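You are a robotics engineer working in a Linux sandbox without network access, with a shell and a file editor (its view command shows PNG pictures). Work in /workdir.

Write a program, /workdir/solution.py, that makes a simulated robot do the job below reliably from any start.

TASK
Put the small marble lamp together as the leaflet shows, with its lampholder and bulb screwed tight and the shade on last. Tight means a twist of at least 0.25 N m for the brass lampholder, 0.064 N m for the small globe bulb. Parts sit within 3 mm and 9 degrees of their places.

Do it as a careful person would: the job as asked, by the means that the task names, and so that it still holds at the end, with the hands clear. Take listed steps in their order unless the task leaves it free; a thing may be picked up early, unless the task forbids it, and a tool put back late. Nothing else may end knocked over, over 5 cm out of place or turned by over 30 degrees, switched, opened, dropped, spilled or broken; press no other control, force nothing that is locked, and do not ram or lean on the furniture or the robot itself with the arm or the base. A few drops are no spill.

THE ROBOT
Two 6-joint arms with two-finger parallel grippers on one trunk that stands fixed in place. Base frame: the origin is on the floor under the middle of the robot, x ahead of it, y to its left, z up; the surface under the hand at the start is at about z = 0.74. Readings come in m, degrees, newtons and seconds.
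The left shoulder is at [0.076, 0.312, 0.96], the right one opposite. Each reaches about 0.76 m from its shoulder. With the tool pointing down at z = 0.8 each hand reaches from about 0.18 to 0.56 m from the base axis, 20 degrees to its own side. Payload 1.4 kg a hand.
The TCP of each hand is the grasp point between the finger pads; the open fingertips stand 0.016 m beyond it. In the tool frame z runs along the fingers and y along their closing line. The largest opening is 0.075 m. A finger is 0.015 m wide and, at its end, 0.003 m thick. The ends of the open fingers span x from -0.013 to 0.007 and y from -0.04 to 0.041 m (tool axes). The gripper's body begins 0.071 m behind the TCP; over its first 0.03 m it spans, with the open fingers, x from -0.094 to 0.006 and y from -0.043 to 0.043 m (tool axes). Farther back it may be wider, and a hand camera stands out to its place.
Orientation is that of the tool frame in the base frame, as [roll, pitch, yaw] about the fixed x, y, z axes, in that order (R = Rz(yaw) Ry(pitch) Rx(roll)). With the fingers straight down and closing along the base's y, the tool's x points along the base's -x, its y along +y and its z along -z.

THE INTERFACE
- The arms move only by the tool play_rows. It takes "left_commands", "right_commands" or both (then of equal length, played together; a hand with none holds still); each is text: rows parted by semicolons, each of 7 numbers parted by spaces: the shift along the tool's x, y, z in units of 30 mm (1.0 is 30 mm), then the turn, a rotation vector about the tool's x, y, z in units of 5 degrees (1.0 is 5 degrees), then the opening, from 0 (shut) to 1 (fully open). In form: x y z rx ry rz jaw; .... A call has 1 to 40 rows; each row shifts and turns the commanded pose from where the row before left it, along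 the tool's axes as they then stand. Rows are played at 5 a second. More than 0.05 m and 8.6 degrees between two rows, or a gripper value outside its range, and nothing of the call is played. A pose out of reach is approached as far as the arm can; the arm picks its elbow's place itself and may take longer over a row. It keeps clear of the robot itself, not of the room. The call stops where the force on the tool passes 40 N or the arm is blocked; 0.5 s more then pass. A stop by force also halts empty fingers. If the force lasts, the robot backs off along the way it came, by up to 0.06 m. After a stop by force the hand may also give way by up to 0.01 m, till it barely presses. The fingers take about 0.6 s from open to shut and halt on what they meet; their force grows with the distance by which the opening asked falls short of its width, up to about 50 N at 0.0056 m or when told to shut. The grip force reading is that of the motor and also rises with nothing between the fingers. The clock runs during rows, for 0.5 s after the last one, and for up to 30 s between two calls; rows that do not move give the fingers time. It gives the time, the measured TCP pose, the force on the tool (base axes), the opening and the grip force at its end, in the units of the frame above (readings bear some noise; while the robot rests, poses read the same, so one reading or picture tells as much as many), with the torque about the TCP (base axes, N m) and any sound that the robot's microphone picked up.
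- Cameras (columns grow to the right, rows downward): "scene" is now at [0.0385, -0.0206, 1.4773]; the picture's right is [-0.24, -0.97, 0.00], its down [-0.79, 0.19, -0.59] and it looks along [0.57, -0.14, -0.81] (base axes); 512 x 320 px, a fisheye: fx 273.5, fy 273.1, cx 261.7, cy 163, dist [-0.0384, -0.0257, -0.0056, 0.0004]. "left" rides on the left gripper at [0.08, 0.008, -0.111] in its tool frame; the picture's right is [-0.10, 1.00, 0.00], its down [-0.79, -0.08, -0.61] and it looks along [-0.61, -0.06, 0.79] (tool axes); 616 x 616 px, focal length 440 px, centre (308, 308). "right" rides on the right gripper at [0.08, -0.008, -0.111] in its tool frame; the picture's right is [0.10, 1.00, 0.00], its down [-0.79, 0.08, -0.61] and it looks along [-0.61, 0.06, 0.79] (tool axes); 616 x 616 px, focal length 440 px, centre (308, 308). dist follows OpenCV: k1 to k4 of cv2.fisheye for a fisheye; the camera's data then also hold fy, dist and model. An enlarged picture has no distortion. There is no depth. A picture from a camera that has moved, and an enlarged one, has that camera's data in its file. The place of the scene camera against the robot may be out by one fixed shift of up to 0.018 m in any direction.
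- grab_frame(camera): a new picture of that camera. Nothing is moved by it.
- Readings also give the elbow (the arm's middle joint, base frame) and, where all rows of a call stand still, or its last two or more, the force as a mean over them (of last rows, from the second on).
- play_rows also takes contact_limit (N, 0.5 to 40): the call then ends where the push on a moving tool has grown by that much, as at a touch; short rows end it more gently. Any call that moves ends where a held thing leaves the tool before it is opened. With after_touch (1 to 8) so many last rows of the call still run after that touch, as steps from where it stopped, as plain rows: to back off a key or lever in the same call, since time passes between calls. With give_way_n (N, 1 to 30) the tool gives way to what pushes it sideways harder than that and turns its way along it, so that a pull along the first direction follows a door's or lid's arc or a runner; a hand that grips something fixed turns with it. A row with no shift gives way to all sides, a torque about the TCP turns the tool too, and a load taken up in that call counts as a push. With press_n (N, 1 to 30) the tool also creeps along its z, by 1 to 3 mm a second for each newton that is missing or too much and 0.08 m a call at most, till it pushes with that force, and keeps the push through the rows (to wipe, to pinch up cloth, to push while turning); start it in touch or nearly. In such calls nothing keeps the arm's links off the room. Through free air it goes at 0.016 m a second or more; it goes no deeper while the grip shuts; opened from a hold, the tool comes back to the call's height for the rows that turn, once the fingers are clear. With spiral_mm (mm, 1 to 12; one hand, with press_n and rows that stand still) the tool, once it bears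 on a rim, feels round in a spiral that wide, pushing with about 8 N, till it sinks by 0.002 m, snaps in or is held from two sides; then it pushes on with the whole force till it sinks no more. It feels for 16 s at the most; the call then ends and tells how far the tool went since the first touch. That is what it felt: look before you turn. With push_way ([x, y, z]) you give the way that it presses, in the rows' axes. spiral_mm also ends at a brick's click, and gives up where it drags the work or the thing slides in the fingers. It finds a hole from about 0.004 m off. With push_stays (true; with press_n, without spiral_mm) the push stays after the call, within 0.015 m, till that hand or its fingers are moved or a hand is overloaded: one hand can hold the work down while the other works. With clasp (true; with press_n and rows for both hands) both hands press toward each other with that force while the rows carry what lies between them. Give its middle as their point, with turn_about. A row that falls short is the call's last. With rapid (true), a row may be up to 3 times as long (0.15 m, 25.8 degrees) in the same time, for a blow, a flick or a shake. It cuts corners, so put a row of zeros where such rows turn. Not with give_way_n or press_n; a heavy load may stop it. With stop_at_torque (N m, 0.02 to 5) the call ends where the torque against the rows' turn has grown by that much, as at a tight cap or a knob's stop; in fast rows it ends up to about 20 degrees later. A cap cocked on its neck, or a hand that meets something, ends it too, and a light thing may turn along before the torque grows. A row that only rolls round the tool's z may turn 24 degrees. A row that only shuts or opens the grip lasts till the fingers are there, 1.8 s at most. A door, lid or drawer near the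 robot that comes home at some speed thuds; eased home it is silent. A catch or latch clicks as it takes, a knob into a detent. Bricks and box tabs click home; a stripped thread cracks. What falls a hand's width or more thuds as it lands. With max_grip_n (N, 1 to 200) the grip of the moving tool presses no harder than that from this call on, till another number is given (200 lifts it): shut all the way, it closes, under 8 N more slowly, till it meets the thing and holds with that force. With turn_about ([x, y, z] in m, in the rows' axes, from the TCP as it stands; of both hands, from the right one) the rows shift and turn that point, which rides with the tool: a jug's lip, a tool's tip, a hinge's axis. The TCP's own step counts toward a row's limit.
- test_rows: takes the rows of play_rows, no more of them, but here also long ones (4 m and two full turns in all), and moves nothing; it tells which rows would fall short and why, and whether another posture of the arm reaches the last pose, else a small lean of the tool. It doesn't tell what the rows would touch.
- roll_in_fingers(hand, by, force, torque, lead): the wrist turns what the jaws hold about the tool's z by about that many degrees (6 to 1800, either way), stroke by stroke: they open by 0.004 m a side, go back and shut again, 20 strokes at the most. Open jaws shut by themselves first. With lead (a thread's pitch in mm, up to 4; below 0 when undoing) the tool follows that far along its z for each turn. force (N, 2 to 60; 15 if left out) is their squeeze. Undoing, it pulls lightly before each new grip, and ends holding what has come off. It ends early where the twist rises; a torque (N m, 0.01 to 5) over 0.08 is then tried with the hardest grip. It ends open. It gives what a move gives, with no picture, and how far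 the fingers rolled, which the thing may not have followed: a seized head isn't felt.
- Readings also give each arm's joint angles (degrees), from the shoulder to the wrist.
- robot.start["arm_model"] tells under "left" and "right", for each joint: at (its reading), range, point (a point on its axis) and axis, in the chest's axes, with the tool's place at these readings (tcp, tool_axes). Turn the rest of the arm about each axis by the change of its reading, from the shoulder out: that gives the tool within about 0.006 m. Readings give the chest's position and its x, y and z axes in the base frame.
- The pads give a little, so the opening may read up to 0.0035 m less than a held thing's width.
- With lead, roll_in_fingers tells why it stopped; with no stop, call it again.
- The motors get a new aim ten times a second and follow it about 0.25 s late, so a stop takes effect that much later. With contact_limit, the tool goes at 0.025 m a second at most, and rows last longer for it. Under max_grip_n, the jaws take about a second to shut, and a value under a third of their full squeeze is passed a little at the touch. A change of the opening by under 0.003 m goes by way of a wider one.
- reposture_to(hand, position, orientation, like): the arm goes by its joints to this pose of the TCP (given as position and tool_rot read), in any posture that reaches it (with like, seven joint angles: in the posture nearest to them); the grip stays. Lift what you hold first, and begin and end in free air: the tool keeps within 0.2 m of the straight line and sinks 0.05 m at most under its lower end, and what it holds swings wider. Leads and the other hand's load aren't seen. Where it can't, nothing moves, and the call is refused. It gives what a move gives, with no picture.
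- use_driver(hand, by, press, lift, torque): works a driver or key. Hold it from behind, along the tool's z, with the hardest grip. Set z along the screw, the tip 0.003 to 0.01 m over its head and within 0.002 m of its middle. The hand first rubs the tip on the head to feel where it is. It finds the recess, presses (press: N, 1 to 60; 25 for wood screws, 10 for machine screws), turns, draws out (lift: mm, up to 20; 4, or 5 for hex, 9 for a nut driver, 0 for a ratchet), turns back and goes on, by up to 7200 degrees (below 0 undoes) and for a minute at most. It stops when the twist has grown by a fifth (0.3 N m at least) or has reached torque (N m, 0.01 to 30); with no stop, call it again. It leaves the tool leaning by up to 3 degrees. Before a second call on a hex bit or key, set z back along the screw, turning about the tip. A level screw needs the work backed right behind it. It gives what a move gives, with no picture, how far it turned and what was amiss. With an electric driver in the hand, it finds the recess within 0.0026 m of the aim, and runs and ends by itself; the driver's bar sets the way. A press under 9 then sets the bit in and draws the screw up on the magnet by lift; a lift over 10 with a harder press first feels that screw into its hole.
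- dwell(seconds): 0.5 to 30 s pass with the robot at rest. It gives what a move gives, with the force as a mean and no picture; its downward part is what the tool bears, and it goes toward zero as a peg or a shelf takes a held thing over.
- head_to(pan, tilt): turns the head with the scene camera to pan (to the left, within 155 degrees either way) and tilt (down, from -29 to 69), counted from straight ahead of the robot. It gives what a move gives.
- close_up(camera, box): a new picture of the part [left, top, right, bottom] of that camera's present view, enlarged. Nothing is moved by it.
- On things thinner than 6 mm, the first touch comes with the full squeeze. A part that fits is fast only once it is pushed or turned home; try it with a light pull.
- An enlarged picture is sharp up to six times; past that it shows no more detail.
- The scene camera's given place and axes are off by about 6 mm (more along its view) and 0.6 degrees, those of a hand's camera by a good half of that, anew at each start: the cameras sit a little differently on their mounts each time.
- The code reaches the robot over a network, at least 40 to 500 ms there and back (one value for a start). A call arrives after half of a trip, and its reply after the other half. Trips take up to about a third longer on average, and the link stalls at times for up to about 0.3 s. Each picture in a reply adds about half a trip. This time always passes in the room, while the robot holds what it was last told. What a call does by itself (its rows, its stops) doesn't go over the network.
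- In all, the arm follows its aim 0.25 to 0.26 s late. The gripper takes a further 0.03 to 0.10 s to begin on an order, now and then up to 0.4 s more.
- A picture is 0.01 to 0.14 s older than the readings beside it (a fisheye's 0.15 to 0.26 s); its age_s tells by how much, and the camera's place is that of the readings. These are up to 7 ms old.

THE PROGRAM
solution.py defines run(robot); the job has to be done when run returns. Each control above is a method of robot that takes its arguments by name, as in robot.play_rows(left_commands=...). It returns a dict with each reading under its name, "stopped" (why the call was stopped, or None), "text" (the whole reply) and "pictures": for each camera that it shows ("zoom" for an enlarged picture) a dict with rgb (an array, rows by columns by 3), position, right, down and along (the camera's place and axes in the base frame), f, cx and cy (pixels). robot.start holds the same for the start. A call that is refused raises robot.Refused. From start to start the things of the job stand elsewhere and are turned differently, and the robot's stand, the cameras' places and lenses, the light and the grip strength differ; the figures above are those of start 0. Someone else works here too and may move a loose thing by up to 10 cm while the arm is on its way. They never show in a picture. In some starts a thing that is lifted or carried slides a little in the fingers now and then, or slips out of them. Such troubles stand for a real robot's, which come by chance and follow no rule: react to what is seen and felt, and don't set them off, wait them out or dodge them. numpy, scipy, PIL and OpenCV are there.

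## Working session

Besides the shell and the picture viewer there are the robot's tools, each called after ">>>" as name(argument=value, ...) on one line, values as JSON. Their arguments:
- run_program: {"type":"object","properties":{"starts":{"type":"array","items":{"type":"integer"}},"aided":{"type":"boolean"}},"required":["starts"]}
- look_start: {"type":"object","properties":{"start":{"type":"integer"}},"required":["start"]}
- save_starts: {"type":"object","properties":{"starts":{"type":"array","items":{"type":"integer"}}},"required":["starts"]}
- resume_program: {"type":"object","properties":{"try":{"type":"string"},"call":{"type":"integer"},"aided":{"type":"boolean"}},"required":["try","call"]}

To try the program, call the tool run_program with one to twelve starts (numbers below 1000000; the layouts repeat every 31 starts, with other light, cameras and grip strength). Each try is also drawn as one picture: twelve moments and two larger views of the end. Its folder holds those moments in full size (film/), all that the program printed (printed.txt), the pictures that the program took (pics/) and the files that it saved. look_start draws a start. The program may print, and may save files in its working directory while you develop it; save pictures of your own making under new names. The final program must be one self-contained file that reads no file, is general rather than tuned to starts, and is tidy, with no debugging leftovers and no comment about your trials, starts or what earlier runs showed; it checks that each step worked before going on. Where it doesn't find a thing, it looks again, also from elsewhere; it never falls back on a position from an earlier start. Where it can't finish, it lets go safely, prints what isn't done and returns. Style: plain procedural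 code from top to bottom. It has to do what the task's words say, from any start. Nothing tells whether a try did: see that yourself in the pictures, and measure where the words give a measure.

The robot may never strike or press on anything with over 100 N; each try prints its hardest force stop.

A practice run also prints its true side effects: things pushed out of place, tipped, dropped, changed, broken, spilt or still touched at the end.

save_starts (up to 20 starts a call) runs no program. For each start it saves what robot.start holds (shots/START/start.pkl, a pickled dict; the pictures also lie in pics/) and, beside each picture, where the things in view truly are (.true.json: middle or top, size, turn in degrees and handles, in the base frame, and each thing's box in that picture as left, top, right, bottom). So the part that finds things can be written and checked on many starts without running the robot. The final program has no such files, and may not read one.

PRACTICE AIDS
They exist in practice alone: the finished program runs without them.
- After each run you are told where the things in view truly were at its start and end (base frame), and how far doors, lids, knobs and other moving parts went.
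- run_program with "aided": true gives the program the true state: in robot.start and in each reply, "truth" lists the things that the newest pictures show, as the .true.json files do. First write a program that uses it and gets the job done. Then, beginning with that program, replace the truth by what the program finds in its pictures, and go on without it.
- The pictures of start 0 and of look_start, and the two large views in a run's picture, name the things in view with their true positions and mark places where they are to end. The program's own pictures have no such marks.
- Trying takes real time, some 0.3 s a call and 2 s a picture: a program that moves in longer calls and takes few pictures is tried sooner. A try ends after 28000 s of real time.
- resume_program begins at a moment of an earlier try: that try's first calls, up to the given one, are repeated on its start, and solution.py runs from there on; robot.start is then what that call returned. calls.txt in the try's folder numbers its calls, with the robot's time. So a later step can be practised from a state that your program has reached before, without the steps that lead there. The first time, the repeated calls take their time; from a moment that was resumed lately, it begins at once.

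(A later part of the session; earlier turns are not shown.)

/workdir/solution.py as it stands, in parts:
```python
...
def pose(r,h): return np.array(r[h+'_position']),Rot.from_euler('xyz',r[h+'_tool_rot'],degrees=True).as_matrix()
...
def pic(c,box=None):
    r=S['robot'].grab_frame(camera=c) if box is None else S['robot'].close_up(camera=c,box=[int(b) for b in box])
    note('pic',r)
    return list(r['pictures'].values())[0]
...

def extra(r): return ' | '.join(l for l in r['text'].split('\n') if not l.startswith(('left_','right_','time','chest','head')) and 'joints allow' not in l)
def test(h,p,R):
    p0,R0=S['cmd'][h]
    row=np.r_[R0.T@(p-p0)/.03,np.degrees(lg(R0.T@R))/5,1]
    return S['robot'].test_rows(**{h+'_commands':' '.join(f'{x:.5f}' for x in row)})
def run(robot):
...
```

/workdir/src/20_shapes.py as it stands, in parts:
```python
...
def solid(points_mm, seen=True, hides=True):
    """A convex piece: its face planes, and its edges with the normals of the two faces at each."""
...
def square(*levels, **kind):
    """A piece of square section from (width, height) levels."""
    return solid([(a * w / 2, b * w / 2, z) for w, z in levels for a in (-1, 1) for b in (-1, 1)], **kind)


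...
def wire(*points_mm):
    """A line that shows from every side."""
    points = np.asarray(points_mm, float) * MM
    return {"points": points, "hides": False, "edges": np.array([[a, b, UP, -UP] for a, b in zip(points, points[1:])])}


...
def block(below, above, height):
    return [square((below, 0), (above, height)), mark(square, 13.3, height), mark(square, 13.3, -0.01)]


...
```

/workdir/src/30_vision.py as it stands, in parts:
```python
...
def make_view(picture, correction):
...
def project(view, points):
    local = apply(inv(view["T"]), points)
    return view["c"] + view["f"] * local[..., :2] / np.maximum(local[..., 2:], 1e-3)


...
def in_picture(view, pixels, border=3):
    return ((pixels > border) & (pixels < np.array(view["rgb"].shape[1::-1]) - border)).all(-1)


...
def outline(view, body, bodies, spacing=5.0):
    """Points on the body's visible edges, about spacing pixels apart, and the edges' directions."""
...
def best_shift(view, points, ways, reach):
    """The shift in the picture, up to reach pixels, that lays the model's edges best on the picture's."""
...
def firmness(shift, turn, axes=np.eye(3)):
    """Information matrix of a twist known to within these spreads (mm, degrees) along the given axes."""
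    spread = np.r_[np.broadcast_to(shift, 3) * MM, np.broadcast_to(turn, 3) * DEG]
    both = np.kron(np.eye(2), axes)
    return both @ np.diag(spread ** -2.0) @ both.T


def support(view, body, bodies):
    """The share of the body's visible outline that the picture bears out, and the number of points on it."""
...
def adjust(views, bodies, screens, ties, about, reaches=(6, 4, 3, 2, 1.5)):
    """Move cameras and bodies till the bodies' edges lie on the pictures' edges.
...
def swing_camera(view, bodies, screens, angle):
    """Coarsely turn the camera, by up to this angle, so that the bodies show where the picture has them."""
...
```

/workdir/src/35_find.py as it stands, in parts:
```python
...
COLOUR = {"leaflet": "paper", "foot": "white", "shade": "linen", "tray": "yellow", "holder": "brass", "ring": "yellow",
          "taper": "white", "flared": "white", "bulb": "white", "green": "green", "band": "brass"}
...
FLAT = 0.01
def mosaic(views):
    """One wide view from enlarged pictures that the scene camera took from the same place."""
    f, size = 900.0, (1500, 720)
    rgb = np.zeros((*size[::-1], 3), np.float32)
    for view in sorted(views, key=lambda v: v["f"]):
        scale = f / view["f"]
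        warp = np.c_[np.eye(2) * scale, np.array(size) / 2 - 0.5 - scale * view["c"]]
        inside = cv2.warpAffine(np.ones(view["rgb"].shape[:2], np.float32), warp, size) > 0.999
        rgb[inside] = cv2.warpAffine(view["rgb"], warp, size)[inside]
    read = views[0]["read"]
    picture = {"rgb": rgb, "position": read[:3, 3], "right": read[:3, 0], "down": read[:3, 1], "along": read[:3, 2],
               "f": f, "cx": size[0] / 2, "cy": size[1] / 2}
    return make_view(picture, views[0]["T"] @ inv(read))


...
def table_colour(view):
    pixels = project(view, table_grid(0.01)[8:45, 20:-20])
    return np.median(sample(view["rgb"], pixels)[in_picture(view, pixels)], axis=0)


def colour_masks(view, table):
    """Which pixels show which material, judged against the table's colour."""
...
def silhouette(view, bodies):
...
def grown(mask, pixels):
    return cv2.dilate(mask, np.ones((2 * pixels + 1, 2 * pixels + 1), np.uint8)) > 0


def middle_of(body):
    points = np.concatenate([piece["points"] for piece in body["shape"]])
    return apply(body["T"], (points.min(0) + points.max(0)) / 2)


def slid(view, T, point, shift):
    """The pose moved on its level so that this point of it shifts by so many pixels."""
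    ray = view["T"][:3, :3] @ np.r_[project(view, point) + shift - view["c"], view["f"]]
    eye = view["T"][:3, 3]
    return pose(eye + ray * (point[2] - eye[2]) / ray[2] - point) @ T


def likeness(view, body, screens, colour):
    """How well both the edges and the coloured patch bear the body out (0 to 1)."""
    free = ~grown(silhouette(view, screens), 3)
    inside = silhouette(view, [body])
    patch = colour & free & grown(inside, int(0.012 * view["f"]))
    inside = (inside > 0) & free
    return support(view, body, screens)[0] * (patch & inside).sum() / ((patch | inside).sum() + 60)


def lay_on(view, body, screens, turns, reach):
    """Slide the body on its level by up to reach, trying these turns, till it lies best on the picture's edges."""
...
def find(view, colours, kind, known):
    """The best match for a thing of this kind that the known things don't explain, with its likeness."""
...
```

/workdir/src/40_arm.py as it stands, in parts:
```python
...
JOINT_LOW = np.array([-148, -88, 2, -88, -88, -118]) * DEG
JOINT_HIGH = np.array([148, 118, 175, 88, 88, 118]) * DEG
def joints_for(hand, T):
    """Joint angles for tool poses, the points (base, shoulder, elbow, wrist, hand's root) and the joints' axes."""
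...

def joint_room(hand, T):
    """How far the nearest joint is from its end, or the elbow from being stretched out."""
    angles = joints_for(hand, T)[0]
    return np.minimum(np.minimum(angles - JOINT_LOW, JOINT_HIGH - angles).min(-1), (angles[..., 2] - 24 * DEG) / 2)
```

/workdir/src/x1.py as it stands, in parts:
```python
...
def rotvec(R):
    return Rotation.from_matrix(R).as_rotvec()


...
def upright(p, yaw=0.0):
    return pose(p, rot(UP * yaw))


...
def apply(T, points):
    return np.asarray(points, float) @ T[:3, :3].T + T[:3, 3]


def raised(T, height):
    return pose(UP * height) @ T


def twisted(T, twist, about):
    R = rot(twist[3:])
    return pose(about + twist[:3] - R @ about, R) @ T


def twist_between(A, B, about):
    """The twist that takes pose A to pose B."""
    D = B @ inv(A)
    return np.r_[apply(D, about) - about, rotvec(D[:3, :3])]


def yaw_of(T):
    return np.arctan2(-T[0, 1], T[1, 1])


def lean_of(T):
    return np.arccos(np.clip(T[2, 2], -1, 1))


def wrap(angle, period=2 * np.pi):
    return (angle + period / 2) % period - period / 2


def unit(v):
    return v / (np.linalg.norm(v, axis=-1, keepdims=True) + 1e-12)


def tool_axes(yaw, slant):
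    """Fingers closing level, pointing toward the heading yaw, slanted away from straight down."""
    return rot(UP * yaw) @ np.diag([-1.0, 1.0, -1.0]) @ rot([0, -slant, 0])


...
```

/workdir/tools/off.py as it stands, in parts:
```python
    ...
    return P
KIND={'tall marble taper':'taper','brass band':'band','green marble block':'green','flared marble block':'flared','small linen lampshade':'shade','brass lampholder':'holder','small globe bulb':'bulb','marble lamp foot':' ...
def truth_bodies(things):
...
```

View /workdir/v/a.png

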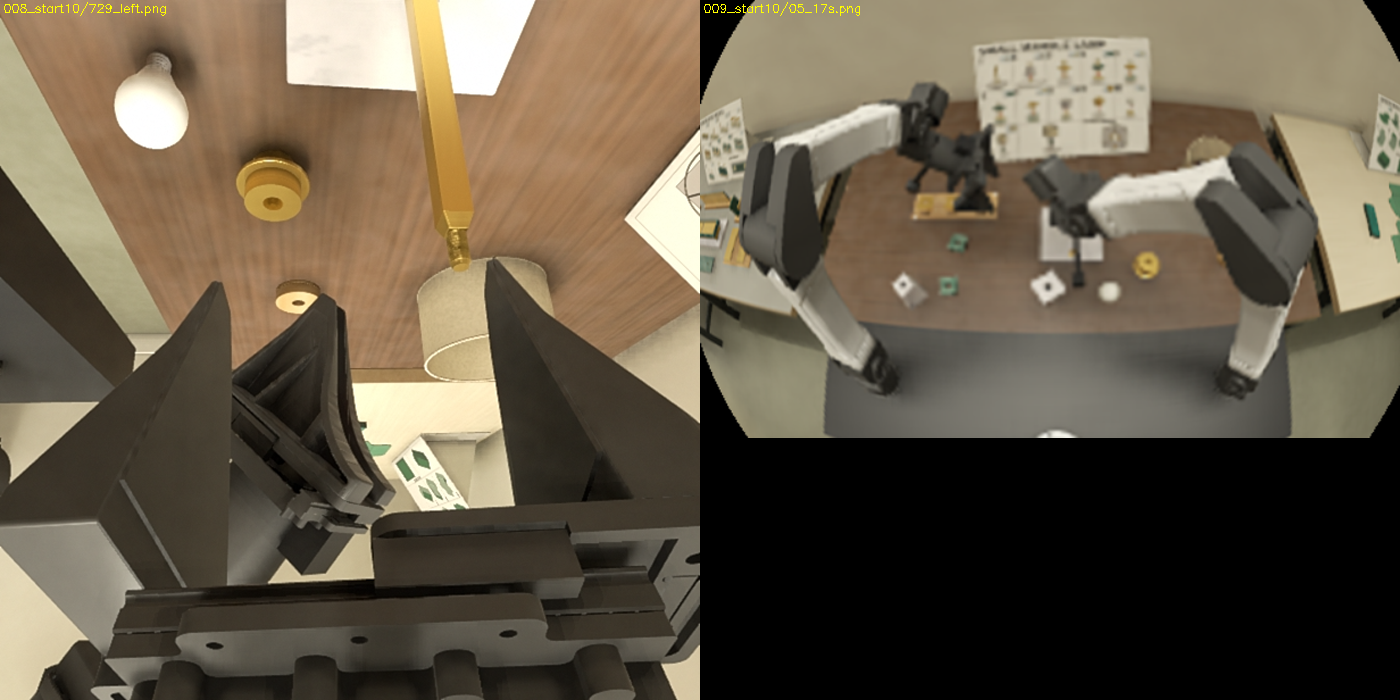

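```bash
cd /workdir && python3 - <<'E'
s=open('src/40_arm.py').read()
s=s[:s.index('def joint_room')]
s+='''def joint_room(hand, T):
    """How far the nearest joint is from its end, or the elbow from being stretched out."""
    angles = joints_for(hand, T)[0]
    return np.minimum(np.minimum(angles - JOINT_LOW, JOINT_HIGH - angles).min(-1), (angles[..., 2] - 24 * DEG) / 2)


def finger_shape(side):
    levels = [(17, -7, 4), (-14, -31, 10), (-38, -44, 20), (-71, -94, 28)]
    return [solid([(x, side * y, z) for z, far, thick in pair for x in (far, 7) for y in (-0.3, thick)])
            for pair in zip(levels, levels[1:])]


def finger_lines(side):
    """A finger's outline as the hand's own camera sees it."""
    return [wire(*[(6, side * y, z) for y, z in ((0.5, 16), (2, 16), (3, 13.7), (8.6, -14), (18.7, -38))]),
            wire((-5.5, 0, 15.2), (-13, 0, 7.5), (-27, 0, -11), (-40, 0, -35))]


FINGERS = [finger_shape(1), finger_shape(-1)]
FINGER_LINES = [finger_lines(1), finger_lines(-1)]
PALM = [box((-94, 6), (-50, 50), (-100, -60)), box((-76, -12), (-32, 32), (-200, -100)),
        box((-12, 78), (-12, 12), (-126, -112)), box((74, 102), (-20, 20), (-135, -107))]
LINKS = [[square((70, -35), (70, length + 35))] for length in (264, 252, 74)]
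CAMERA = np.array([0.08, 0, -0.111])


def fingers_at(T, opening, shapes=FINGERS):
    return [{"shape": shape, "T": T @ pose([0, side * opening / 2, 0])} for shape, side in zip(shapes, (1, -1))]


def hand_bodies(T, opening):
    return [{"shape": PALM, "T": T}] + fingers_at(T, opening)


def arm_bodies(hand, T, opening):
    _, points, axes = joints_for(hand, T)
    ways = unit(points[2:5] - points[1:4])
    return hand_bodies(T, opening) + [{"shape": shape, "T": pose(p, np.c_[np.cross(axes[1], z), axes[1], z])}
                                      for shape, p, z in zip(LINKS, points[1:4], ways)]


def hand_balls(opening):
    """Balls (x, y, z, radius) that fill the hand, in the tool's frame."""
    fingers = [(x, side * (opening / MM / 2 + r), z, r) for side in (1, -1)
               for z, far, r, n in ((14, -5, 2, 3), (5, -13, 2.7, 4), (-6, -20, 3.6, 4), (-18, -27, 5, 4),
                                    (-32, -32, 8, 3), (-50, -70, 12, 4)) for x in np.linspace(6 - r, far, n)]
    palm = [(x, y, -80, 18) for x in (-10, -44, -78) for y in (-36, -12, 12, 36)]
    body = [(-44, 0, z, 40) for z in (-110, -140, -170)]
    camera = [(x, 0, -119, 10) for x in (10, 30, 50, 70)] + [(88, y, -121, 15) for y in (-8, 8)]
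    return np.array(fingers + palm + body + camera) * MM


def clearance(centres, radii, bodies):
    """For each set of balls, the least gap to the bodies; gaps over 5 cm aren't told apart."""
    gaps = np.full(centres.shape[:-1], 0.05) + radii
    for body in bodies:
        local = apply(inv(body["T"]), centres)
        for piece in body["shape"]:
            if piece["hides"]:
                near = ((local - piece["middle"]) ** 2).sum(-1) < (piece["radius"] + gaps) ** 2
                planes = piece["planes"]
                gaps[near] = np.minimum(gaps[near], (local[near] @ planes[:, :3].T + planes[:, 3]).max(-1))
    return (gaps - radii).min(-1)


def room(hand, poses, balls, bodies):
    """The arm's gap to the bodies at each pose; below zero also where it can't get there."""
    poses = np.asarray(poses)
    points = joints_for(hand, poses)[1]
    links = [points[:, k] + share * (points[:, k + 1] - points[:, k]) for k, share in
             ((1, 0.7), (2, 0), (2, 0.25), (2, 0.5), (2, 0.75), (3, 0), (3, 0.5))]
    centres = np.concatenate([poses[:, None, :3, 3] + balls[:, :3] @ poses[:, :3, :3].transpose(0, 2, 1),
                              np.stack(links, 1)], 1)
    radii = np.r_[balls[:, 3], np.full(len(links), 0.045)]
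    bulky = radii > 0.009
    table = (centres[:, bulky, 2] - radii[bulky]).min(1) - TABLE
    trunk = (np.hypot((centres[..., 0] - 0.13).clip(0), (centres[..., 2] - 0.84).clip(0)) - radii).min(1) - 0.04
    camera = poses[:, :3, 3] + poses[:, :3, :3] @ CAMERA
    upper_arm = points[:, 1:2] + np.linspace(-0.4, 1, 15)[:, None] * (points[:, 2:3] - points[:, 1:2])
    own = np.linalg.norm(upper_arm - camera[:, None], axis=2).min(1) - 0.075
    gap = np.minimum(clearance(centres, radii, bodies), table)
    return np.where((joint_room(hand, poses) > 0) & (trunk > 0) & (own > 0), gap, -1.0)


def error_model(hand, T, load, about):
    """The twist about a point that each unknown error of the arm gives to its camera.

    The errors are: joint offsets, joint scales, joint sag under weight, the place of the whole arm,
    a remainder that holds only near the present pose and, last, the camera's place on the hand.
    """
    def shifted(point, axes=np.eye(3)):
        return np.block([[axes, np.cross(axes.T, about - point).T], [np.zeros((3, 3)), axes]])

    angles, points, axes = joints_for(hand, T)
    J = np.vstack([np.cross(axes, about - points).T, axes.T])
    weights = [(15, points[1:3].mean(0)), (10, points[2:4].mean(0)), (4.5, points[3:5].mean(0)), (4, points[4]),
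               (7, apply(T, [-0.042, 0, -0.085])), (load, T[:3, 3])]
    torques = [sum(np.cross(at - points[j], -UP * weight) @ axes[j] for weight, at in weights[j - 1:]) for j in range(1, 5)]
    return np.hstack([J, J * (angles - [0, 0.4, 1.8, 0.6, 0, 0]), J[:, 1:5] * torques, shifted(points[0]),
                      shifted(T[:3, 3]), shifted(apply(T, CAMERA), T[:3, :3])])


ERROR_SPREAD = np.r_[[2.2 * DEG] * 6, [0.6 * DEG] * 6, np.array([0.1, 0.1, 0.6, 1]) * DEG,
                     np.array([15, 15, 6]) * MM, np.array([0.4, 0.4, 0.8]) * DEG,
                     [1.2 * MM] * 3, [0.3 * DEG] * 3, [4 * MM] * 3, [0.45 * DEG] * 3]
NEARBY, MOUNT = slice(-12, -6), slice(-6, None)
'''
open('src/40_arm.py','w').write(s)
E
cat > src/50_motion.py <<'E'


# ---------------------------------------------------------------- moving

FULL_OPENING = 0.075
STIFFNESS = 450.0


def read_pose(reply, hand):
    turn = Rotation.from_euler("xyz", reply[hand + "_tool_rot"], degrees=True)
    return pose(reply[hand + "_position"], turn.as_matrix())


def new_arm(hand, reply):
    T = read_pose(reply, hand)
    return {"name": hand, "read": T, "command": T, "opening": reply[hand + "_opening"], "jaw": FULL_OPENING, "held": None,
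            "errors": np.zeros(len(ERROR_SPREAD)), "doubt": np.diag(ERROR_SPREAD ** 2)}


def load_of(arm):
    return PARTS[arm["held"]["kind"]]["weight"] if arm["held"] else 0.0


def true_pose(arm, read=None):
    """Where the tool really is when it reads so, as far as the pictures have taught."""
    read = arm["read"] if read is None else read
    twist = error_model(arm["name"], read, load_of(arm), read[:3, 3])[:, :-6] @ arm["errors"][:-6]
    return twisted(read, twist, read[:3, 3])


def reading_for(arm, T):
    read = T
    for _ in range(3):
        read = read @ inv(true_pose(arm, read)) @ T
    return read


def take_readings(arm, reply):
    read = read_pose(reply, arm["name"])
    moved = twist_between(arm["read"], read, read[:3, 3])
    keep = np.ones(len(ERROR_SPREAD))
    keep[NEARBY] = np.exp(-np.linalg.norm(moved[:3]) / 0.3 - np.linalg.norm(moved[3:]) - 0.005)
    arm["errors"] = arm["errors"] * keep
    arm["doubt"] = arm["doubt"] * np.outer(keep, keep) + np.diag((1 - keep ** 2) * ERROR_SPREAD ** 2)
    arm["read"], arm["opening"] = read, reply[arm["name"] + "_opening"]
    if arm["held"]:
        arm["held"]["T"] = true_pose(arm) @ arm["grip"]


def rows_to(arm, commands):
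    rows, now = [], arm["command"]
    for goal in commands:
        shift, turn = goal[:3, 3] - now[:3, 3], rotvec(now[:3, :3].T @ goal[:3, :3])
        count = int(max(np.linalg.norm(shift) / 0.04, np.linalg.norm(turn) / (8 * DEG))) + 1
        for k in range(count):
            axes = now[:3, :3] @ rot(turn * k / count)
            rows.append([*(shift @ axes / count / 0.03), *(turn / count / (5 * DEG)), arm["jaw"] / FULL_OPENING])
        now = goal
    return [" ".join(f"{number:.5f}" for number in row) for row in rows]


def play(w, arm, commands, **options):
    """Take the commanded pose through these poses. Returns why the arm stopped short, if it did."""
    rows = rows_to(arm, commands)
    for first in range(0, len(rows), 40):
        reply = w["robot"].play_rows(**{arm["name"] + "_commands": ";".join(rows[first:first + 40])}, **options)
        for hand in HANDS:
            take_readings(w[hand], reply)
        if reply["stopped"] or "out of reach" in reply["text"]:
            arm["command"] = arm["read"]
            return reply["stopped"] or "out of reach"
    arm["command"] = commands[-1]
    return None


def move(w, arm, commands, **options):
    stop = play(w, arm, commands, **options)
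    if stop:
        raise RuntimeError(f"the {arm['name']} arm stopped: {stop}")


def nudge(w, arm, twist, pace=0.015):
    """Add a twist about the tool to the command."""
    count = int(np.linalg.norm(twist[:3]) / pace) + 1
    move(w, arm, [twisted(arm["command"], twist * (k + 1) / count, arm["command"][:3, 3]) for k in range(count)])


def way_to(arm, goal):
    now = true_pose(arm)
    return twist_between(now, goal, now[:3, 3])


def steer(w, arm, twist):
    """Nudge the command by what it takes to move the real tool by this twist."""
    now = true_pose(arm)
    nudge(w, arm, twist_between(arm["read"], reading_for(arm, twisted(now, twist, now[:3, 3])), arm["read"][:3, 3]))


def settle(w, arm, goal, within=0.6 * MM):
    """In free air, work off what sag and friction leave between the tool and its goal."""
    for _ in range(7):
        way = way_to(arm, goal)
        if np.linalg.norm(way[:3]) < within and np.linalg.norm(way[3:]) < 0.4 * DEG + within * 5:
            return
        steer(w, arm, way)


def pressing(arm):
    """Whether the tool stays farther above its command than the joints' friction accounts for."""
    reach = stance_of(arm["name"], arm["read"])[1]
    return arm["read"][2, 3] - arm["command"][2, 3] > 2 * MM + 0.013 * reach


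def lower(w, arm, goal, step, guided=False):
    """Go straight down to the goal, or till the tool rests on something. Returns the height that is left.

    A guided tool is held on its line by what it carries, so it isn't steered sideways.
    """
    for _ in range(int(-way_to(arm, goal)[2] / step) + 12):
        way = way_to(arm, goal)
        if way[2] > -0.5 * MM or pressing(arm):
            break
        twist = way * (0 if guided else 0.8)
        twist[2] = max(way[2] - 0.5 * MM, -step)
        steer(w, arm, twist)
    return -way_to(arm, goal)[2]


def lift(w, arm, height):
    steer(w, arm, np.r_[UP * height, 0, 0, 0])


def set_jaw(w, arm, opening, **options):
    arm["jaw"] = float(np.clip(opening, 0, FULL_OPENING))
    move(w, arm, [arm["command"]] * 2, **options)


def let_go(w, arm, opening):
    """Take the strain off the arm, then open the fingers."""
    move(w, arm, [raised(arm["read"], -1.5 * MM)])
    arm["held"] = None
    set_jaw(w, arm, opening)


def stance_of(hand, T):
    """A pose as bearing, distance and height from the arm's base, heading against that bearing, and slant."""
    out, heading = T[:3, 3] - [0.06, 0.3 * SIDE[hand], 0], yaw_of(T)
    bearing = np.arctan2(out[1], out[0])
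    slant = np.arctan2(T[:2, 2] @ [np.cos(heading), np.sin(heading)], -T[2, 2])
    return np.array([bearing, np.hypot(*out[:2]), out[2], wrap(heading - bearing), slant])


def pose_at(hand, stance):
    bearing, distance, height, heading, slant = stance
    place = [0.06 + distance * np.cos(bearing), 0.3 * SIDE[hand] + distance * np.sin(bearing), height]
    return pose(place, tool_axes(bearing + heading, slant))


def obstacles(w, arm, *apart):
    other = w[OTHER[arm["name"]]]
    things = [thing for thing in w["things"] if not any(thing is one for one in (arm["held"], *apart))]
    return things + arm_bodies(other["name"], true_pose(other), other["opening"])


def load_balls(kind, grip):
    points = np.concatenate([piece["points"] for piece in SHAPES[kind] if piece["hides"]])
    points = points[::len(points) // 40 + 1]
    points = np.r_[points, (points + points.mean(0) * [0, 0, 1]) / 2, points * [0, 0, 1]]
    return np.c_[apply(grip, points), np.full(len(points), 4 * MM)]


def route(w, arm, goal):
    """Poses along a free way to the goal: straight if that is clear, else over the top or round about."""
    hand, bodies = arm["name"], obstacles(w, arm)
    balls = hand_balls(max(arm["opening"], arm["jaw"]))
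    if arm["held"]:
        balls = np.r_[balls, load_balls(arm["held"]["kind"], arm["grip"])]
    start, end = stance_of(hand, true_pose(arm)), stance_of(hand, goal)
    stride = np.array([3 * DEG, 0.02, 0.02, 5 * DEG, 5 * DEG]) * (0.8 if arm["held"] else 1.1)
    detours = [[]]
    for height in np.arange(max(start[2], end[2]), 1.2, 0.035):
        for distance in (1.0, 0.45, 0.36, 0.28):
            for calm in (1.0, 0.4):
                detours.append([[s[0], min(s[1], distance), height, s[3] * calm, s[4] * calm + (1 - calm) * 45 * DEG]
                                for s in (start, end)])
    best = (-np.inf, None)
    for detour in detours:
        stances = np.array([start, *detour, end])
        marks = np.r_[0, np.cumsum(np.abs(np.diff(stances, axis=0) / stride).max(1) + 1e-6)]
        if -0.0002 * marks[-1] < best[0]:
            continue
        steps = np.linspace(0, marks[-1], int(marks[-1]) + 2)
        poses = [pose_at(hand, stance) for stance in np.array([np.interp(steps, marks, s) for s in stances.T]).T]
        gaps = room(hand, poses, balls, bodies)
        wanted = np.minimum(np.minimum(gaps[0] + 0.004 * steps, gaps[-1] + 0.004 * steps[::-1]), 0.035)
        if (gaps > np.minimum(wanted - 0.01, 0.012)).all():
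            best = max(best, (min((gaps - wanted).min(), 0) - 0.0002 * marks[-1], poses), key=lambda entry: entry[0])
    if best[1] is None:
        raise RuntimeError(f"the {hand} arm has no free way")
    return best[1][1:-1] + [goal]


def travel(w, arm, goal):
    commands = [raised(reading_for(arm, T), load_of(arm) / STIFFNESS) for T in route(w, arm, goal)]
    move(w, arm, commands + commands[-1:])


def park(w, arm):
    side = SIDE[arm["name"]]
    goal = pose([0.17, 0.56 * side, 0.98], tool_axes(50 * DEG * side, 20 * DEG))
    if np.linalg.norm(way_to(arm, goal)[:3]) > 0.04:
        travel(w, arm, goal)
E
cat > src/60_look.py <<'E'


# ---------------------------------------------------------------- looking

STANDING = firmness([1.5, 1.5, 0.2], [FLAT, FLAT, 1.5])


def scene_view(w, box):
    picture = w["robot"].close_up(camera="scene", box=[int(edge) for edge in box])["pictures"]["zoom"]
    view = make_view(picture, w["scene"])
    view["fingers"] = [dict(body, T=inv(view["T"]) @ body["T"]) for hand in HANDS
                       for body in arm_bodies(hand, true_pose(w[hand]), w[hand]["opening"])]
    return view


def scene_close_up(w, point, radius):
    """An enlarged view of the scene camera round a point."""
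    lens = w["lens"]
    x, y, z = apply(inv(w["scene"] @ w["head"]), point)
    angle = np.arctan2(np.hypot(x, y), z)
    angle *= 1 + sum(k * angle ** (2 * n + 2) for n, k in enumerate(lens["dist"]))
    half = np.clip(lens["f"] * radius / np.linalg.norm([x, y, z]), 42, 155)
    middle = [lens["cx"], lens["cy"]] + lens["f"] * angle * unit(np.array([x, y]))
    middle = middle.clip(half, np.array(lens["rgb"].shape[1::-1]) - half)
    return scene_view(w, [*(middle - half), *(middle + half)])


def table_view(w):
    """The whole table, with the arms out of the way."""
    for hand in HANDS:
        park(w, w[hand])
    return mosaic([scene_view(w, [left, top, left + 136, top + 136]) for left in (72, 190, 308) for top in (56, 136)])


def level_scene(w, view):
    """Correct the scene camera so that the things found stand upright on the table."""
    foot = w["lamp"]
    ties = [(thing, None, thing["T"], firmness([50, 50, FLAT], [FLAT, FLAT, 3])) for thing in w["things"]]
    bodies = [thing for thing in w["things"] if thing["kind"] != "leaflet"]
    adjust([view], bodies, [], [(view, None, view["read"], firmness(12, 0.6))] + ties, view["T"][:3, 3], (6, 5, 4, 3, 2, 2, 1.5))
    w["scene"] = view["T"] @ inv(view["read"])
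    foot["T"] = upright(foot["T"][:3, 3], yaw_of(foot["T"]))


def find_all(w, view, colours, kinds):
    """Find one thing for each of these kinds, the surest first."""
    kinds = list(kinds)
    while kinds:
        thing = max((find(view, colours, kind, w["things"]) for kind in set(kinds)), key=lambda entry: entry["likeness"])
        if thing["likeness"] < 0.25:
            return
        w["things"].append(thing)
        kinds.remove(thing["kind"])


def find_bands(w, view, colours):
    """Bands that lie on the tray's ridges."""
    for tray in things_of(w, "tray"):
        for y in (-0.07, 0, 0.07):
            band = {"kind": "band", "shape": SHAPES["band"], "T": tray["T"] @ pose([0, y, 0.015])}
            lay_on(view, band, w["things"], [-2 * DEG, 0, 2 * DEG], 0.004)
            if coloured(view, band, [], colours) > 0.6:
                w["things"].append(band)


def things_of(w, kind):
    return [thing for thing in w["things"] if thing["kind"] == kind]


def survey(w):
    """Find all things on the table anew."""
    view = table_view(w)
    w["table"] = table_colour(view)
    colours = colour_masks(view, w["table"])
    w["things"] = []
    find_all(w, view, colours, ["leaflet"])
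    find_all(w, view, colours, ["foot"])
    if not things_of(w, "foot"):
        raise RuntimeError("the lamp's foot isn't in sight")
    w["lamp"] = things_of(w, "foot")[0]
    find_all(w, view, colours, ["shade"])
    find_all(w, view, colours, ["tray"])
    level_scene(w, view)
    find_bands(w, view, colours)
    for kinds in (["holder", "ring"], ["taper", "flared", "bulb"], ["green", "green"]):
        find_all(w, view, colours, kinds)
    level_scene(w, view)
    return view


def mount_of(arm):
    return twisted(np.eye(4), arm["errors"][MOUNT], CAMERA)


def hand_view(w, arm):
    picture = w["robot"].grab_frame(camera=arm["name"])["pictures"][arm["name"]]
    tool = true_pose(arm)
    view = make_view(picture, tool @ mount_of(arm) @ inv(arm["read"]))
    view["fingers"] = hand_bodies(inv(view["T"]) @ tool, arm["opening"])
    return view


def learn(arm, model, twist, after):
    """Update the arm's errors from the twist that a fit gave its camera, and the covariance it left."""
    before = model @ arm["doubt"] @ model.T
    gain = arm["doubt"] @ model.T @ np.linalg.inv(before)
    arm["errors"] = arm["errors"] + gain @ twist
    arm["doubt"] = arm["doubt"] - gain @ (before - after) @ gain.T


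def see_fingers(w, arm):
    """Learn the camera's place on the hand from where the fingers show."""
    view = hand_view(w, arm)
    view["T"], view["fingers"] = inv(true_pose(arm)) @ view["T"], []
    start, fingers = view["T"], fingers_at(np.eye(4), arm["opening"], FINGER_LINES)
    points, ways = (np.concatenate(part) for part in zip(*[outline(view, finger, []) for finger in fingers]))
    doubt = arm["doubt"][MOUNT, MOUNT]
    shift = best_shift(view, points, ways, 12000 * np.sqrt(doubt[1, 1]))[1]
    view["T"] = start @ pose(np.r_[-shift * 0.13 / view["f"], 0])
    after = adjust([view], fingers, [], [(view, None, start, np.linalg.inv(doubt))], CAMERA, (8, 6, 4, 3, 2, 1.5))
    if min(support(view, finger, [])[0] for finger in fingers) > 0.6:
        learn(arm, np.eye(len(ERROR_SPREAD))[MOUNT], twist_between(start, view["T"], CAMERA), after)
    return view, fingers


def in_fingers(arm):
    """How a held part may lie against where it is taken to be."""
    return firmness([4, 0.6, 4], [1.5, 6, 1.5], true_pose(arm)[:3, :3])


def look(w, arm, focus, from_head=False):
    """Fit the hand's camera, the thing in focus and any held part to new pictures.

    Returns whether they all showed as expected; only then is anything learnt.
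    """
    held, about = arm["held"], true_pose(arm)[:3, 3]
    view = hand_view(w, arm)
    start, model = view["T"], error_model(arm["name"], arm["read"], load_of(arm), about)
    doubt = model @ arm["doubt"] @ model.T
    near = [thing for thing in w["things"] if thing is focus or thing is held or
            (thing["kind"] not in ("leaflet", "shade") and in_picture(view, project(view, middle_of(thing)), -60))]
    screens = [thing for thing in w["things"] if not any(thing is other for other in near)]
    views = [view] + ([scene_close_up(w, middle_of(held or focus) - UP * 0.03, 0.06 + width_of(held or focus) / 2)] if from_head else [])
    places = [v["T"] for v in views]
    swing = 3 * np.sqrt(np.trace(doubt[3:, 3:]) + np.trace(doubt[:3, :3]) / 0.2 ** 2)
    for coarse in (swing > 4 * DEG, swing <= 4 * DEG):
        copies = [dict(thing) for thing in near]
        checked = [copy for copy, thing in zip(copies, near) if thing is focus or thing is held]
        for v, T in zip(views, places):
            v["T"] = T
        ties = [(view, None, start, np.linalg.inv(doubt))] + [(v, None, v["T"], firmness(0.8, 0.15)) for v in views[1:]]
        for copy, thing in zip(copies, near):
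            firm = in_fingers(arm) if thing is held else 100 * STANDING if thing is w["lamp"] else STANDING
            ties.append((copy, view if thing is held else None, thing["T"], firm))
        if coarse:
            swing_camera(view, [copy for copy, thing in zip(copies, near) if thing is not held], screens, np.clip(swing, 3 * DEG, 12 * DEG))
            for copy, thing in zip(copies, near):
                if thing is held:
                    copy["T"] = view["T"] @ inv(start) @ thing["T"]
        after = adjust(views, copies, screens, ties, about, (12, 8, 6, 4, 3, 2, 1.5))
        w["last look"] = views, copies, screens, checked
        if all(borne_out(views, copy, copies + screens) for copy in checked):
            learn(arm, model, twist_between(start, view["T"], about), after[:6, :6])
            for copy, thing in zip(copies, near):
                if thing is held or (thing is focus and thing is not w["lamp"]):
                    thing["T"] = copy["T"]
            if held:
                arm["grip"] = inv(true_pose(arm)) @ held["T"]
            return True
    return False


def borne_out(views, body, bodies):
    shares, counts = np.array([support(view, body, bodies) for view in views]).T
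    return counts.sum() > 15 and shares @ counts / counts.sum() > 0.5


def calibrate(w, arm):
    """Learn the arm's errors by looking at the lamp's foot from several sides."""
    hand, foot = arm["name"], w["lamp"]["T"][:3, 3]
    bearing, seen = stance_of(hand, w["lamp"]["T"])[0], 0
    for turn, slant, back, height, jaw in ((0, 10, 0.17, 0.2, 0.05), (40, 25, 0.13, 0.16, 0.02), (-35, 20, 0.12, 0.16, 0.07),
                                           (0, 40, 0.12, 0.14, 0.04)):
        heading = bearing - SIDE[hand] * turn * DEG
        goal = pose(foot + [-back * np.cos(heading), -back * np.sin(heading), height], tool_axes(heading, slant * DEG))
        if room(hand, [goal], hand_balls(FULL_OPENING), obstacles(w, arm))[0] > 0.025 and joint_room(hand, goal) > 6 * DEG:
            arm["jaw"] = jaw
            travel(w, arm, goal)
            see_fingers(w, arm)
            seen += look(w, arm, w["lamp"])
    if not seen:
        raise RuntimeError(f"the {hand} hand's camera doesn't show the lamp's foot")
E
python3 - <<'E'
s=open('/workdir/src/35_find.py').read()
s=s.replace('''def slid(''','''def width_of(body):
    return max(np.ptp(piece["points"][:, 1]) for piece in body["shape"])


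def slid(''')
s=s.replace('''def likeness(''','''def coloured(view, body, screens, colours):
    """The share of the body's visible patch that has its colour."""
    inside = (silhouette(view, [body]) > 0) & ~grown(silhouette(view, screens), 2)
    return (inside & colours[COLOUR[body["kind"]]]).sum() / (inside.sum() + 1)


def likeness(''')
open('/workdir/src/35_find.py','w').write(s)
E
cat > src/70_plan.py <<'E'


# ---------------------------------------------------------------- choosing grasps

# A grasp lays a point of the tool (pad) on a point of the part (spot); both in millimetres.
TIP = (6, 0, 16)
PARTS = {
    "taper": {"height": 60, "width": 40, "weight": 2.9, "force": 50, "pad": TIP, "spot": (0, 0, 46), "drop": 12},
    "band": {"height": 5, "width": 38, "weight": 0.5, "force": 30, "pad": TIP, "spot": (-2, 0, -3.5), "drop": 15},
    "green": {"height": 14, "width": 36, "weight": 0.4, "force": 30, "pad": TIP, "spot": (0, 0, 3), "drop": 12},
    "flared": {"height": 50, "width": 50, "weight": 2.3, "force": 50, "pad": TIP, "spot": (2, 0, 36), "drop": 0},
    "holder": {"height": 38, "width": 43, "weight": 1.5, "force": 30, "pad": TIP, "spot": (1, 0, 24.5), "drop": 0},
    "bulb": {"height": 64, "width": 40, "weight": 0.2, "force": 10, "pad": (-1, 0, 5), "spot": (0, 0, 44), "drop": 0},
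    "shade": {"height": 90, "width": 3, "weight": 0.6, "force": 25, "pad": TIP, "spot": (12, 74, 68), "drop": 0},
}
E
cat > src/80_job.py <<'E'


def begin(robot):
    w = {"robot": robot, "things": [], "scene": np.eye(4)}
    for hand in HANDS:
        w[hand] = new_arm(hand, robot.start)
    robot.head_to(pan=0, tilt=60)
    for hand in HANDS:
        park(w, w[hand])
    w["lens"] = robot.grab_frame(camera="scene")["pictures"]["scene"]
    w["head"] = make_view(w["lens"], np.eye(4))["T"]
    return w


def run(robot):
    w = begin(robot)
    survey(w)
    for hand in HANDS:
        calibrate(w, w[hand])
        park(w, w[hand])
E
cat > src/90_debug.py <<'E'


# ================================================================ practice only
import pickle, time, traceback, os, base64, zlib
np.set_printoptions(precision=4, suppress=True, linewidth=220)
DBG = {"n": 0, "calls": 0, "log": open("log.txt", "w"), "truth": {}, "w": None}
U6 = np.repeat([MM, DEG], 3)
KIND = {'tall marble taper': 'taper', 'brass band': 'band', 'green marble block': 'green', 'flared marble block': 'flared', 'small linen lampshade': 'shade', 'brass lampholder': 'holder', 'small globe bulb': 'bulb', 'marble lamp foot': 'foot'}
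def log(*a):
    print(f"[{DBG['calls']}]", *a, file=DBG["log"], flush=True)
def fmt(T):
    return f"{(T[:3,3]/MM).round(1)} yaw {yaw_of(T)/DEG:.1f} lean {lean_of(T)/DEG:.1f}"
def dbg_draw(view, bodies, screens=[]):
    im = np.ascontiguousarray(view['rgb'][..., ::-1]).astype(np.uint8)
    for b in bodies:
        p, _ = outline(view, b, bodies + screens, 5)
        for u, v in project(view, p): cv2.circle(im, (int(round(u * 16)), int(round(v * 16))), 12, (0, 0, 255), -1, cv2.LINE_AA, 4)
    return im
def dbg_save(name, ims):
    h = max(i.shape[0] for i in ims)
    cv2.imwrite(f"o{DBG['calls']:04d}_{name}.jpg", np.hstack([np.pad(i, ((0, h - i.shape[0]), (0, 0), (0, 0))) for i in ims]), [1, 88])
class Spy:
    def __init__(s, r): s.r = r; s.start = r.start; s.Refused = r.Refused
    def __getattr__(s, name):
        def f(**k):
            r = getattr(s.r, name)(**k); DBG["calls"] += 1; DBG["reply"] = r
            if r.get("truth") and r.get("pictures"): DBG["truth"] = r["truth"] + (DBG["truth"] if DBG.get("tcall") == DBG["calls"] - 1 else []); DBG["tcall"] = DBG["calls"]
            if name not in ("grab_frame", "close_up", "test_rows"):
                DBG["move"] = r
                ex = ' | '.join(l for l in r['text'].split('\n') if not l.startswith(('left_', 'right_', 'time', 'chest', 'head', 'truth')) and 'joints allow' not in l)
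                if ex or r["stopped"]: log("   !!", name, r["stopped"], ex[:400])
            return r
        return f
def hook(name):
    def deco(g):
        f = globals().get(name)
        if f: globals()[name] = lambda *a, **k: g(f, *a, **k)
    return deco
def truth_of(thing):
    ts = [t for t in DBG["truth"] if KIND.get(t["name"]) == thing["kind"]]
    if not ts: return ""
    t = min(ts, key=lambda t: np.linalg.norm(t["centre"] - middle_of(thing)))
    return f" TRUE {t['centre']} yaw {t['yaw']} tilt {t['tilt']} z {t['foot_top_z']} diff {((middle_of(thing) - t['centre']) / MM).round(1)}"
@hook("play")
def _(f, w, arm, commands, **k):
    out = f(w, arm, commands, **k); r = DBG["move"]; h = arm["name"]
    log(f"     {h[0]} t{r['time']:.0f} n{len(commands)} true {(true_pose(arm)[:3,3]/MM).round(1)} yaw {yaw_of(true_pose(arm))/DEG:.1f} lag {(twist_between(arm['command'], arm['read'], arm['read'][:3,3])/U6).round(1)} F {r[h+'_ft_force']} T {r[h+'_torque']} o {arm['opening']/MM:.1f} g {r[h+'_finger_force']}", k or "")
    return out
@hook("survey")
def _(f, w, *a, **k):
    t = time.process_time(); out = f(w, *a, **k)
    dbg_save("survey", [dbg_draw(DBG["table view"], w["things"])])
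    log(f"survey cpu {time.process_time()-t:.1f}", (twist_between(np.eye(4), w["scene"], w["head"][:3, 3]) / U6).round(1))
    for th in w["things"]: log("  ", th["kind"], fmt(th["T"]), f"{th.get('likeness', 0):.2f}", truth_of(th))
    return out
@hook("table_view")
def _(f, *a, **k):
    DBG["table view"] = f(*a, **k); return DBG["table view"]
@hook("adjust")
def _(f, views, bodies, screens, *a, **k):
    out = f(views, bodies, screens, *a, **k); DBG["fit"] = views, bodies, screens; return out
@hook("see_fingers")
def _(f, w, arm):
    out = f(w, arm); (v,), b, _s = DBG["fit"]
    dbg_save("fingers", [dbg_draw(v, b)]); log("fingers", [round(support(v, x, [])[0], 2) for x in b], (arm["errors"][MOUNT] / U6).round(1))
    return out
@hook("look")
def _(f, w, arm, focus, *a, **k):
    T0 = true_pose(arm); g0 = arm.get("grip"); F0 = focus["T"]; t = time.process_time(); ok = f(w, arm, focus, *a, **k); t = time.process_time() - t
    views, copies, screens = DBG["fit"]
    dbg_save("look", [dbg_draw(v, copies, screens) for v in views])
    kinds = (focus["kind"], arm["held"] and arm["held"]["kind"])
    log("look", arm["name"], focus["kind"], ok, f"cpu {t:.1f}", [(c["kind"], *[f"{s:.2f}/{n}" for s, n in (support(v, c, copies + screens) for v in views)]) for c in copies if c["kind"] in kinds],
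        "tool", (twist_between(T0, true_pose(arm), T0[:3, 3]) / U6).round(1), "focus", (twist_between(F0, focus["T"], F0[:3, 3]) / U6).round(1)[[0, 1, 2, 5]], truth_of(focus))
    if arm["held"]: log("    held", fmt(arm["held"]["T"]), "in hand", (twist_between(g0, arm["grip"], np.zeros(3)) / U6).round(1), "to lamp", (apply(inv(w["lamp"]["T"]), arm["held"]["T"][:3, 3]) / MM).round(1), truth_of(arm["held"]))
    return ok
@hook("begin")
def _(f, robot):
    if "STATE" in globals():
        w, DBG["calls"] = pickle.loads(zlib.decompress(base64.b64decode(STATE))); w["robot"] = robot
    else: w = f(robot)
    DBG["w"] = w
    return w
def checkpoint(w, name):
    pickle.dump(({k: v for k, v in w.items() if k not in ("robot", "last look")}, DBG["calls"]), open(f"state_{DBG['calls']}_{name}.pkl", "wb"))
@hook("run")
def _(f, robot):
    t = time.time()
    try: f(Spy(robot))
    except Exception:
        log(traceback.format_exc()); print(traceback.format_exc()[-900:])
    log(f"real {time.time() - t:.0f} cpu {time.process_time():.0f}")
E
cat > tools/build.sh <<'E'
#!/bin/bash
# build.sh [final | state.pkl] [extra.py]
cd /workdir
cat src/[1-8]*.py > solution.py
[ "$1" = final ] && exit
cat src/90_debug.py >> solution.py
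for a in "$@"; do case $a in
*.pkl) python3 -c "import base64,zlib,sys;print('STATE=',repr(base64.b64encode(zlib.compress(open('$a','rb').read())).decode()))" >> solution.py;;
*.py) cat $a >> solution.py;;
esac; done
python3 -c "exec(open('solution.py').read().replace('open(\"log.txt\", \"w\")','None'))"
E
chmod +x tools/build.sh; sed -i '/w\["last look"\] = /d; /    return view, fingers/d' src/60_look.py; tools/build.sh
```

```text
(no output)
```

>>> run_program(starts=[4,15], aided=true)

```text
start 4: the program ran to its end; ended at 43 s after 22 calls; force stops 0; side effects: none; picture: runs/012_start4/film.png
truly, at the start (base frame, m): tall marble taper middle [0.346, 0.06, 0.77], turned 69.0 degrees; brass band middle [0.44, 0.265, 0.757], turned -90.0 degrees; brass band middle [0.44, 0.195, 0.757], turned -90.0 degrees; brass band middle [0.44, 0.125, 0.757], turned -90.0 degrees; green marble block middle [0.328, 0.244, 0.747], turned -40.0 degrees; green marble block middle [0.303, 0.17, 0.747], turned -29.0 degrees; flared marble block middle [0.281, -0.31, 0.765], turned -69.0 degrees; small linen lampshade middle [0.434, -0.281, 0.785], turned -32.0 degrees; brass lampholder middle [0.263, -0.217, 0.759], turned 64.0 degrees; small globe bulb middle [0.53, -0.455, 0.772], turned -118.0 degrees; marble lamp foot middle [0.355, -0.08, 0.835], turned -90.0 degrees; leaflet middle [0.67, 0.019, 0.873], turned -87.0 degrees
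truly, at the end (base frame, m): tall marble taper middle [0.346, 0.06, 0.77], turned 69.0 degrees; brass band middle [0.44, 0.265, 0.757], turned -90.0 degrees; brass band middle [0.44, 0.195, 0.757], turned -90.0 degrees; flared marble block middle [0.281, -0.31, 0.765], turned -69.0 degrees; small linen lampshade middle [0.434, -0.281, 0.785], turned -32.0 degrees; brass lampholder middle [0.263, -0.217, 0.759], turned 64.0 degrees; small globe bulb middle [0.53, -0.455, 0.772], turned -118.0 degrees; marble lamp foot middle [0.355, -0.08, 0.835], turned -90.0 degrees; leaflet middle [0.67, 0.019, 0.873], turned -87.0 degrees
Traceback (most recent call last):
  File "solution.py", line 1148, in _
    try: f(Spy(robot))
         ~^^^^^^^^^^^^
  File "solution.py", line 1058, in run
    calibrate(w, w[hand])
    ~~~~~~~~~^^^^^^^^^^^^
  File "solution.py", line 1024, in calibrate
    raise RuntimeError(f"the {hand} hand's camera doesn't show the lamp's foot")
RuntimeError: the left hand's camera doesn't show the lamp's foot

start 15: the program ran to its end; ended at 48 s after 22 calls; force stops 0; side effects: none; picture: runs/012_start15/film.png
truly, at the start (base frame, m): tall marble taper middle [0.389, 0.455, 0.77], turned -42.0 degrees; brass band middle [0.44, 0.315, 0.757], turned -90.0 degrees; brass band middle [0.44, 0.245, 0.757], turned -90.0 degrees; brass band middle [0.44, 0.175, 0.757], turned -90.0 degrees; green marble block middle [0.306, 0.228, 0.747], turned -160.0 degrees; green marble block middle [0.511, 0.063, 0.747], turned -115.0 degrees; flared marble block middle [0.221, -0.028, 0.765], turned 107.0 degrees; small linen lampshade middle [0.464, -0.434, 0.785], turned 100.0 degrees; brass lampholder middle [0.21, -0.223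, 0.759], turned 4.0 degrees; small globe bulb middle [0.386, -0.162, 0.772], turned 179.0 degrees; marble lamp foot middle [0.355, -0.03, 0.835], turned -90.0 degrees; leaflet middle [0.681, -0.084, 0.873], turned -83.0 degrees
truly, at the end (base frame, m): green marble block middle [0.511, 0.063, 0.747], turned -115.0 degrees; flared marble block middle [0.221, -0.028, 0.765], turned 107.0 degrees; small linen lampshade middle [0.464, -0.434, 0.785], turned 100.0 degrees; brass lampholder middle [0.21, -0.223, 0.759], turned 4.0 degrees; small globe bulb middle [0.386, -0.162, 0.772], turned 179.0 degrees; marble lamp foot middle [0.355, -0.03, 0.835], turned -90.0 degrees; leaflet middle [0.681, -0.084, 0.873], turned -83.0 degrees
Traceback (most recent call last):
  File "solution.py", line 1148, in _
    try: f(Spy(robot))
         ~^^^^^^^^^^^^
  File "solution.py", line 1058, in run
    calibrate(w, w[hand])
    ~~~~~~~~~^^^^^^^^^^^^
  File "solution.py", line 1024, in calibrate
    raise RuntimeError(f"the {hand} hand's camera doesn't show the lamp's foot")
RuntimeError: the left hand's camera doesn't show the lamp's foot
```

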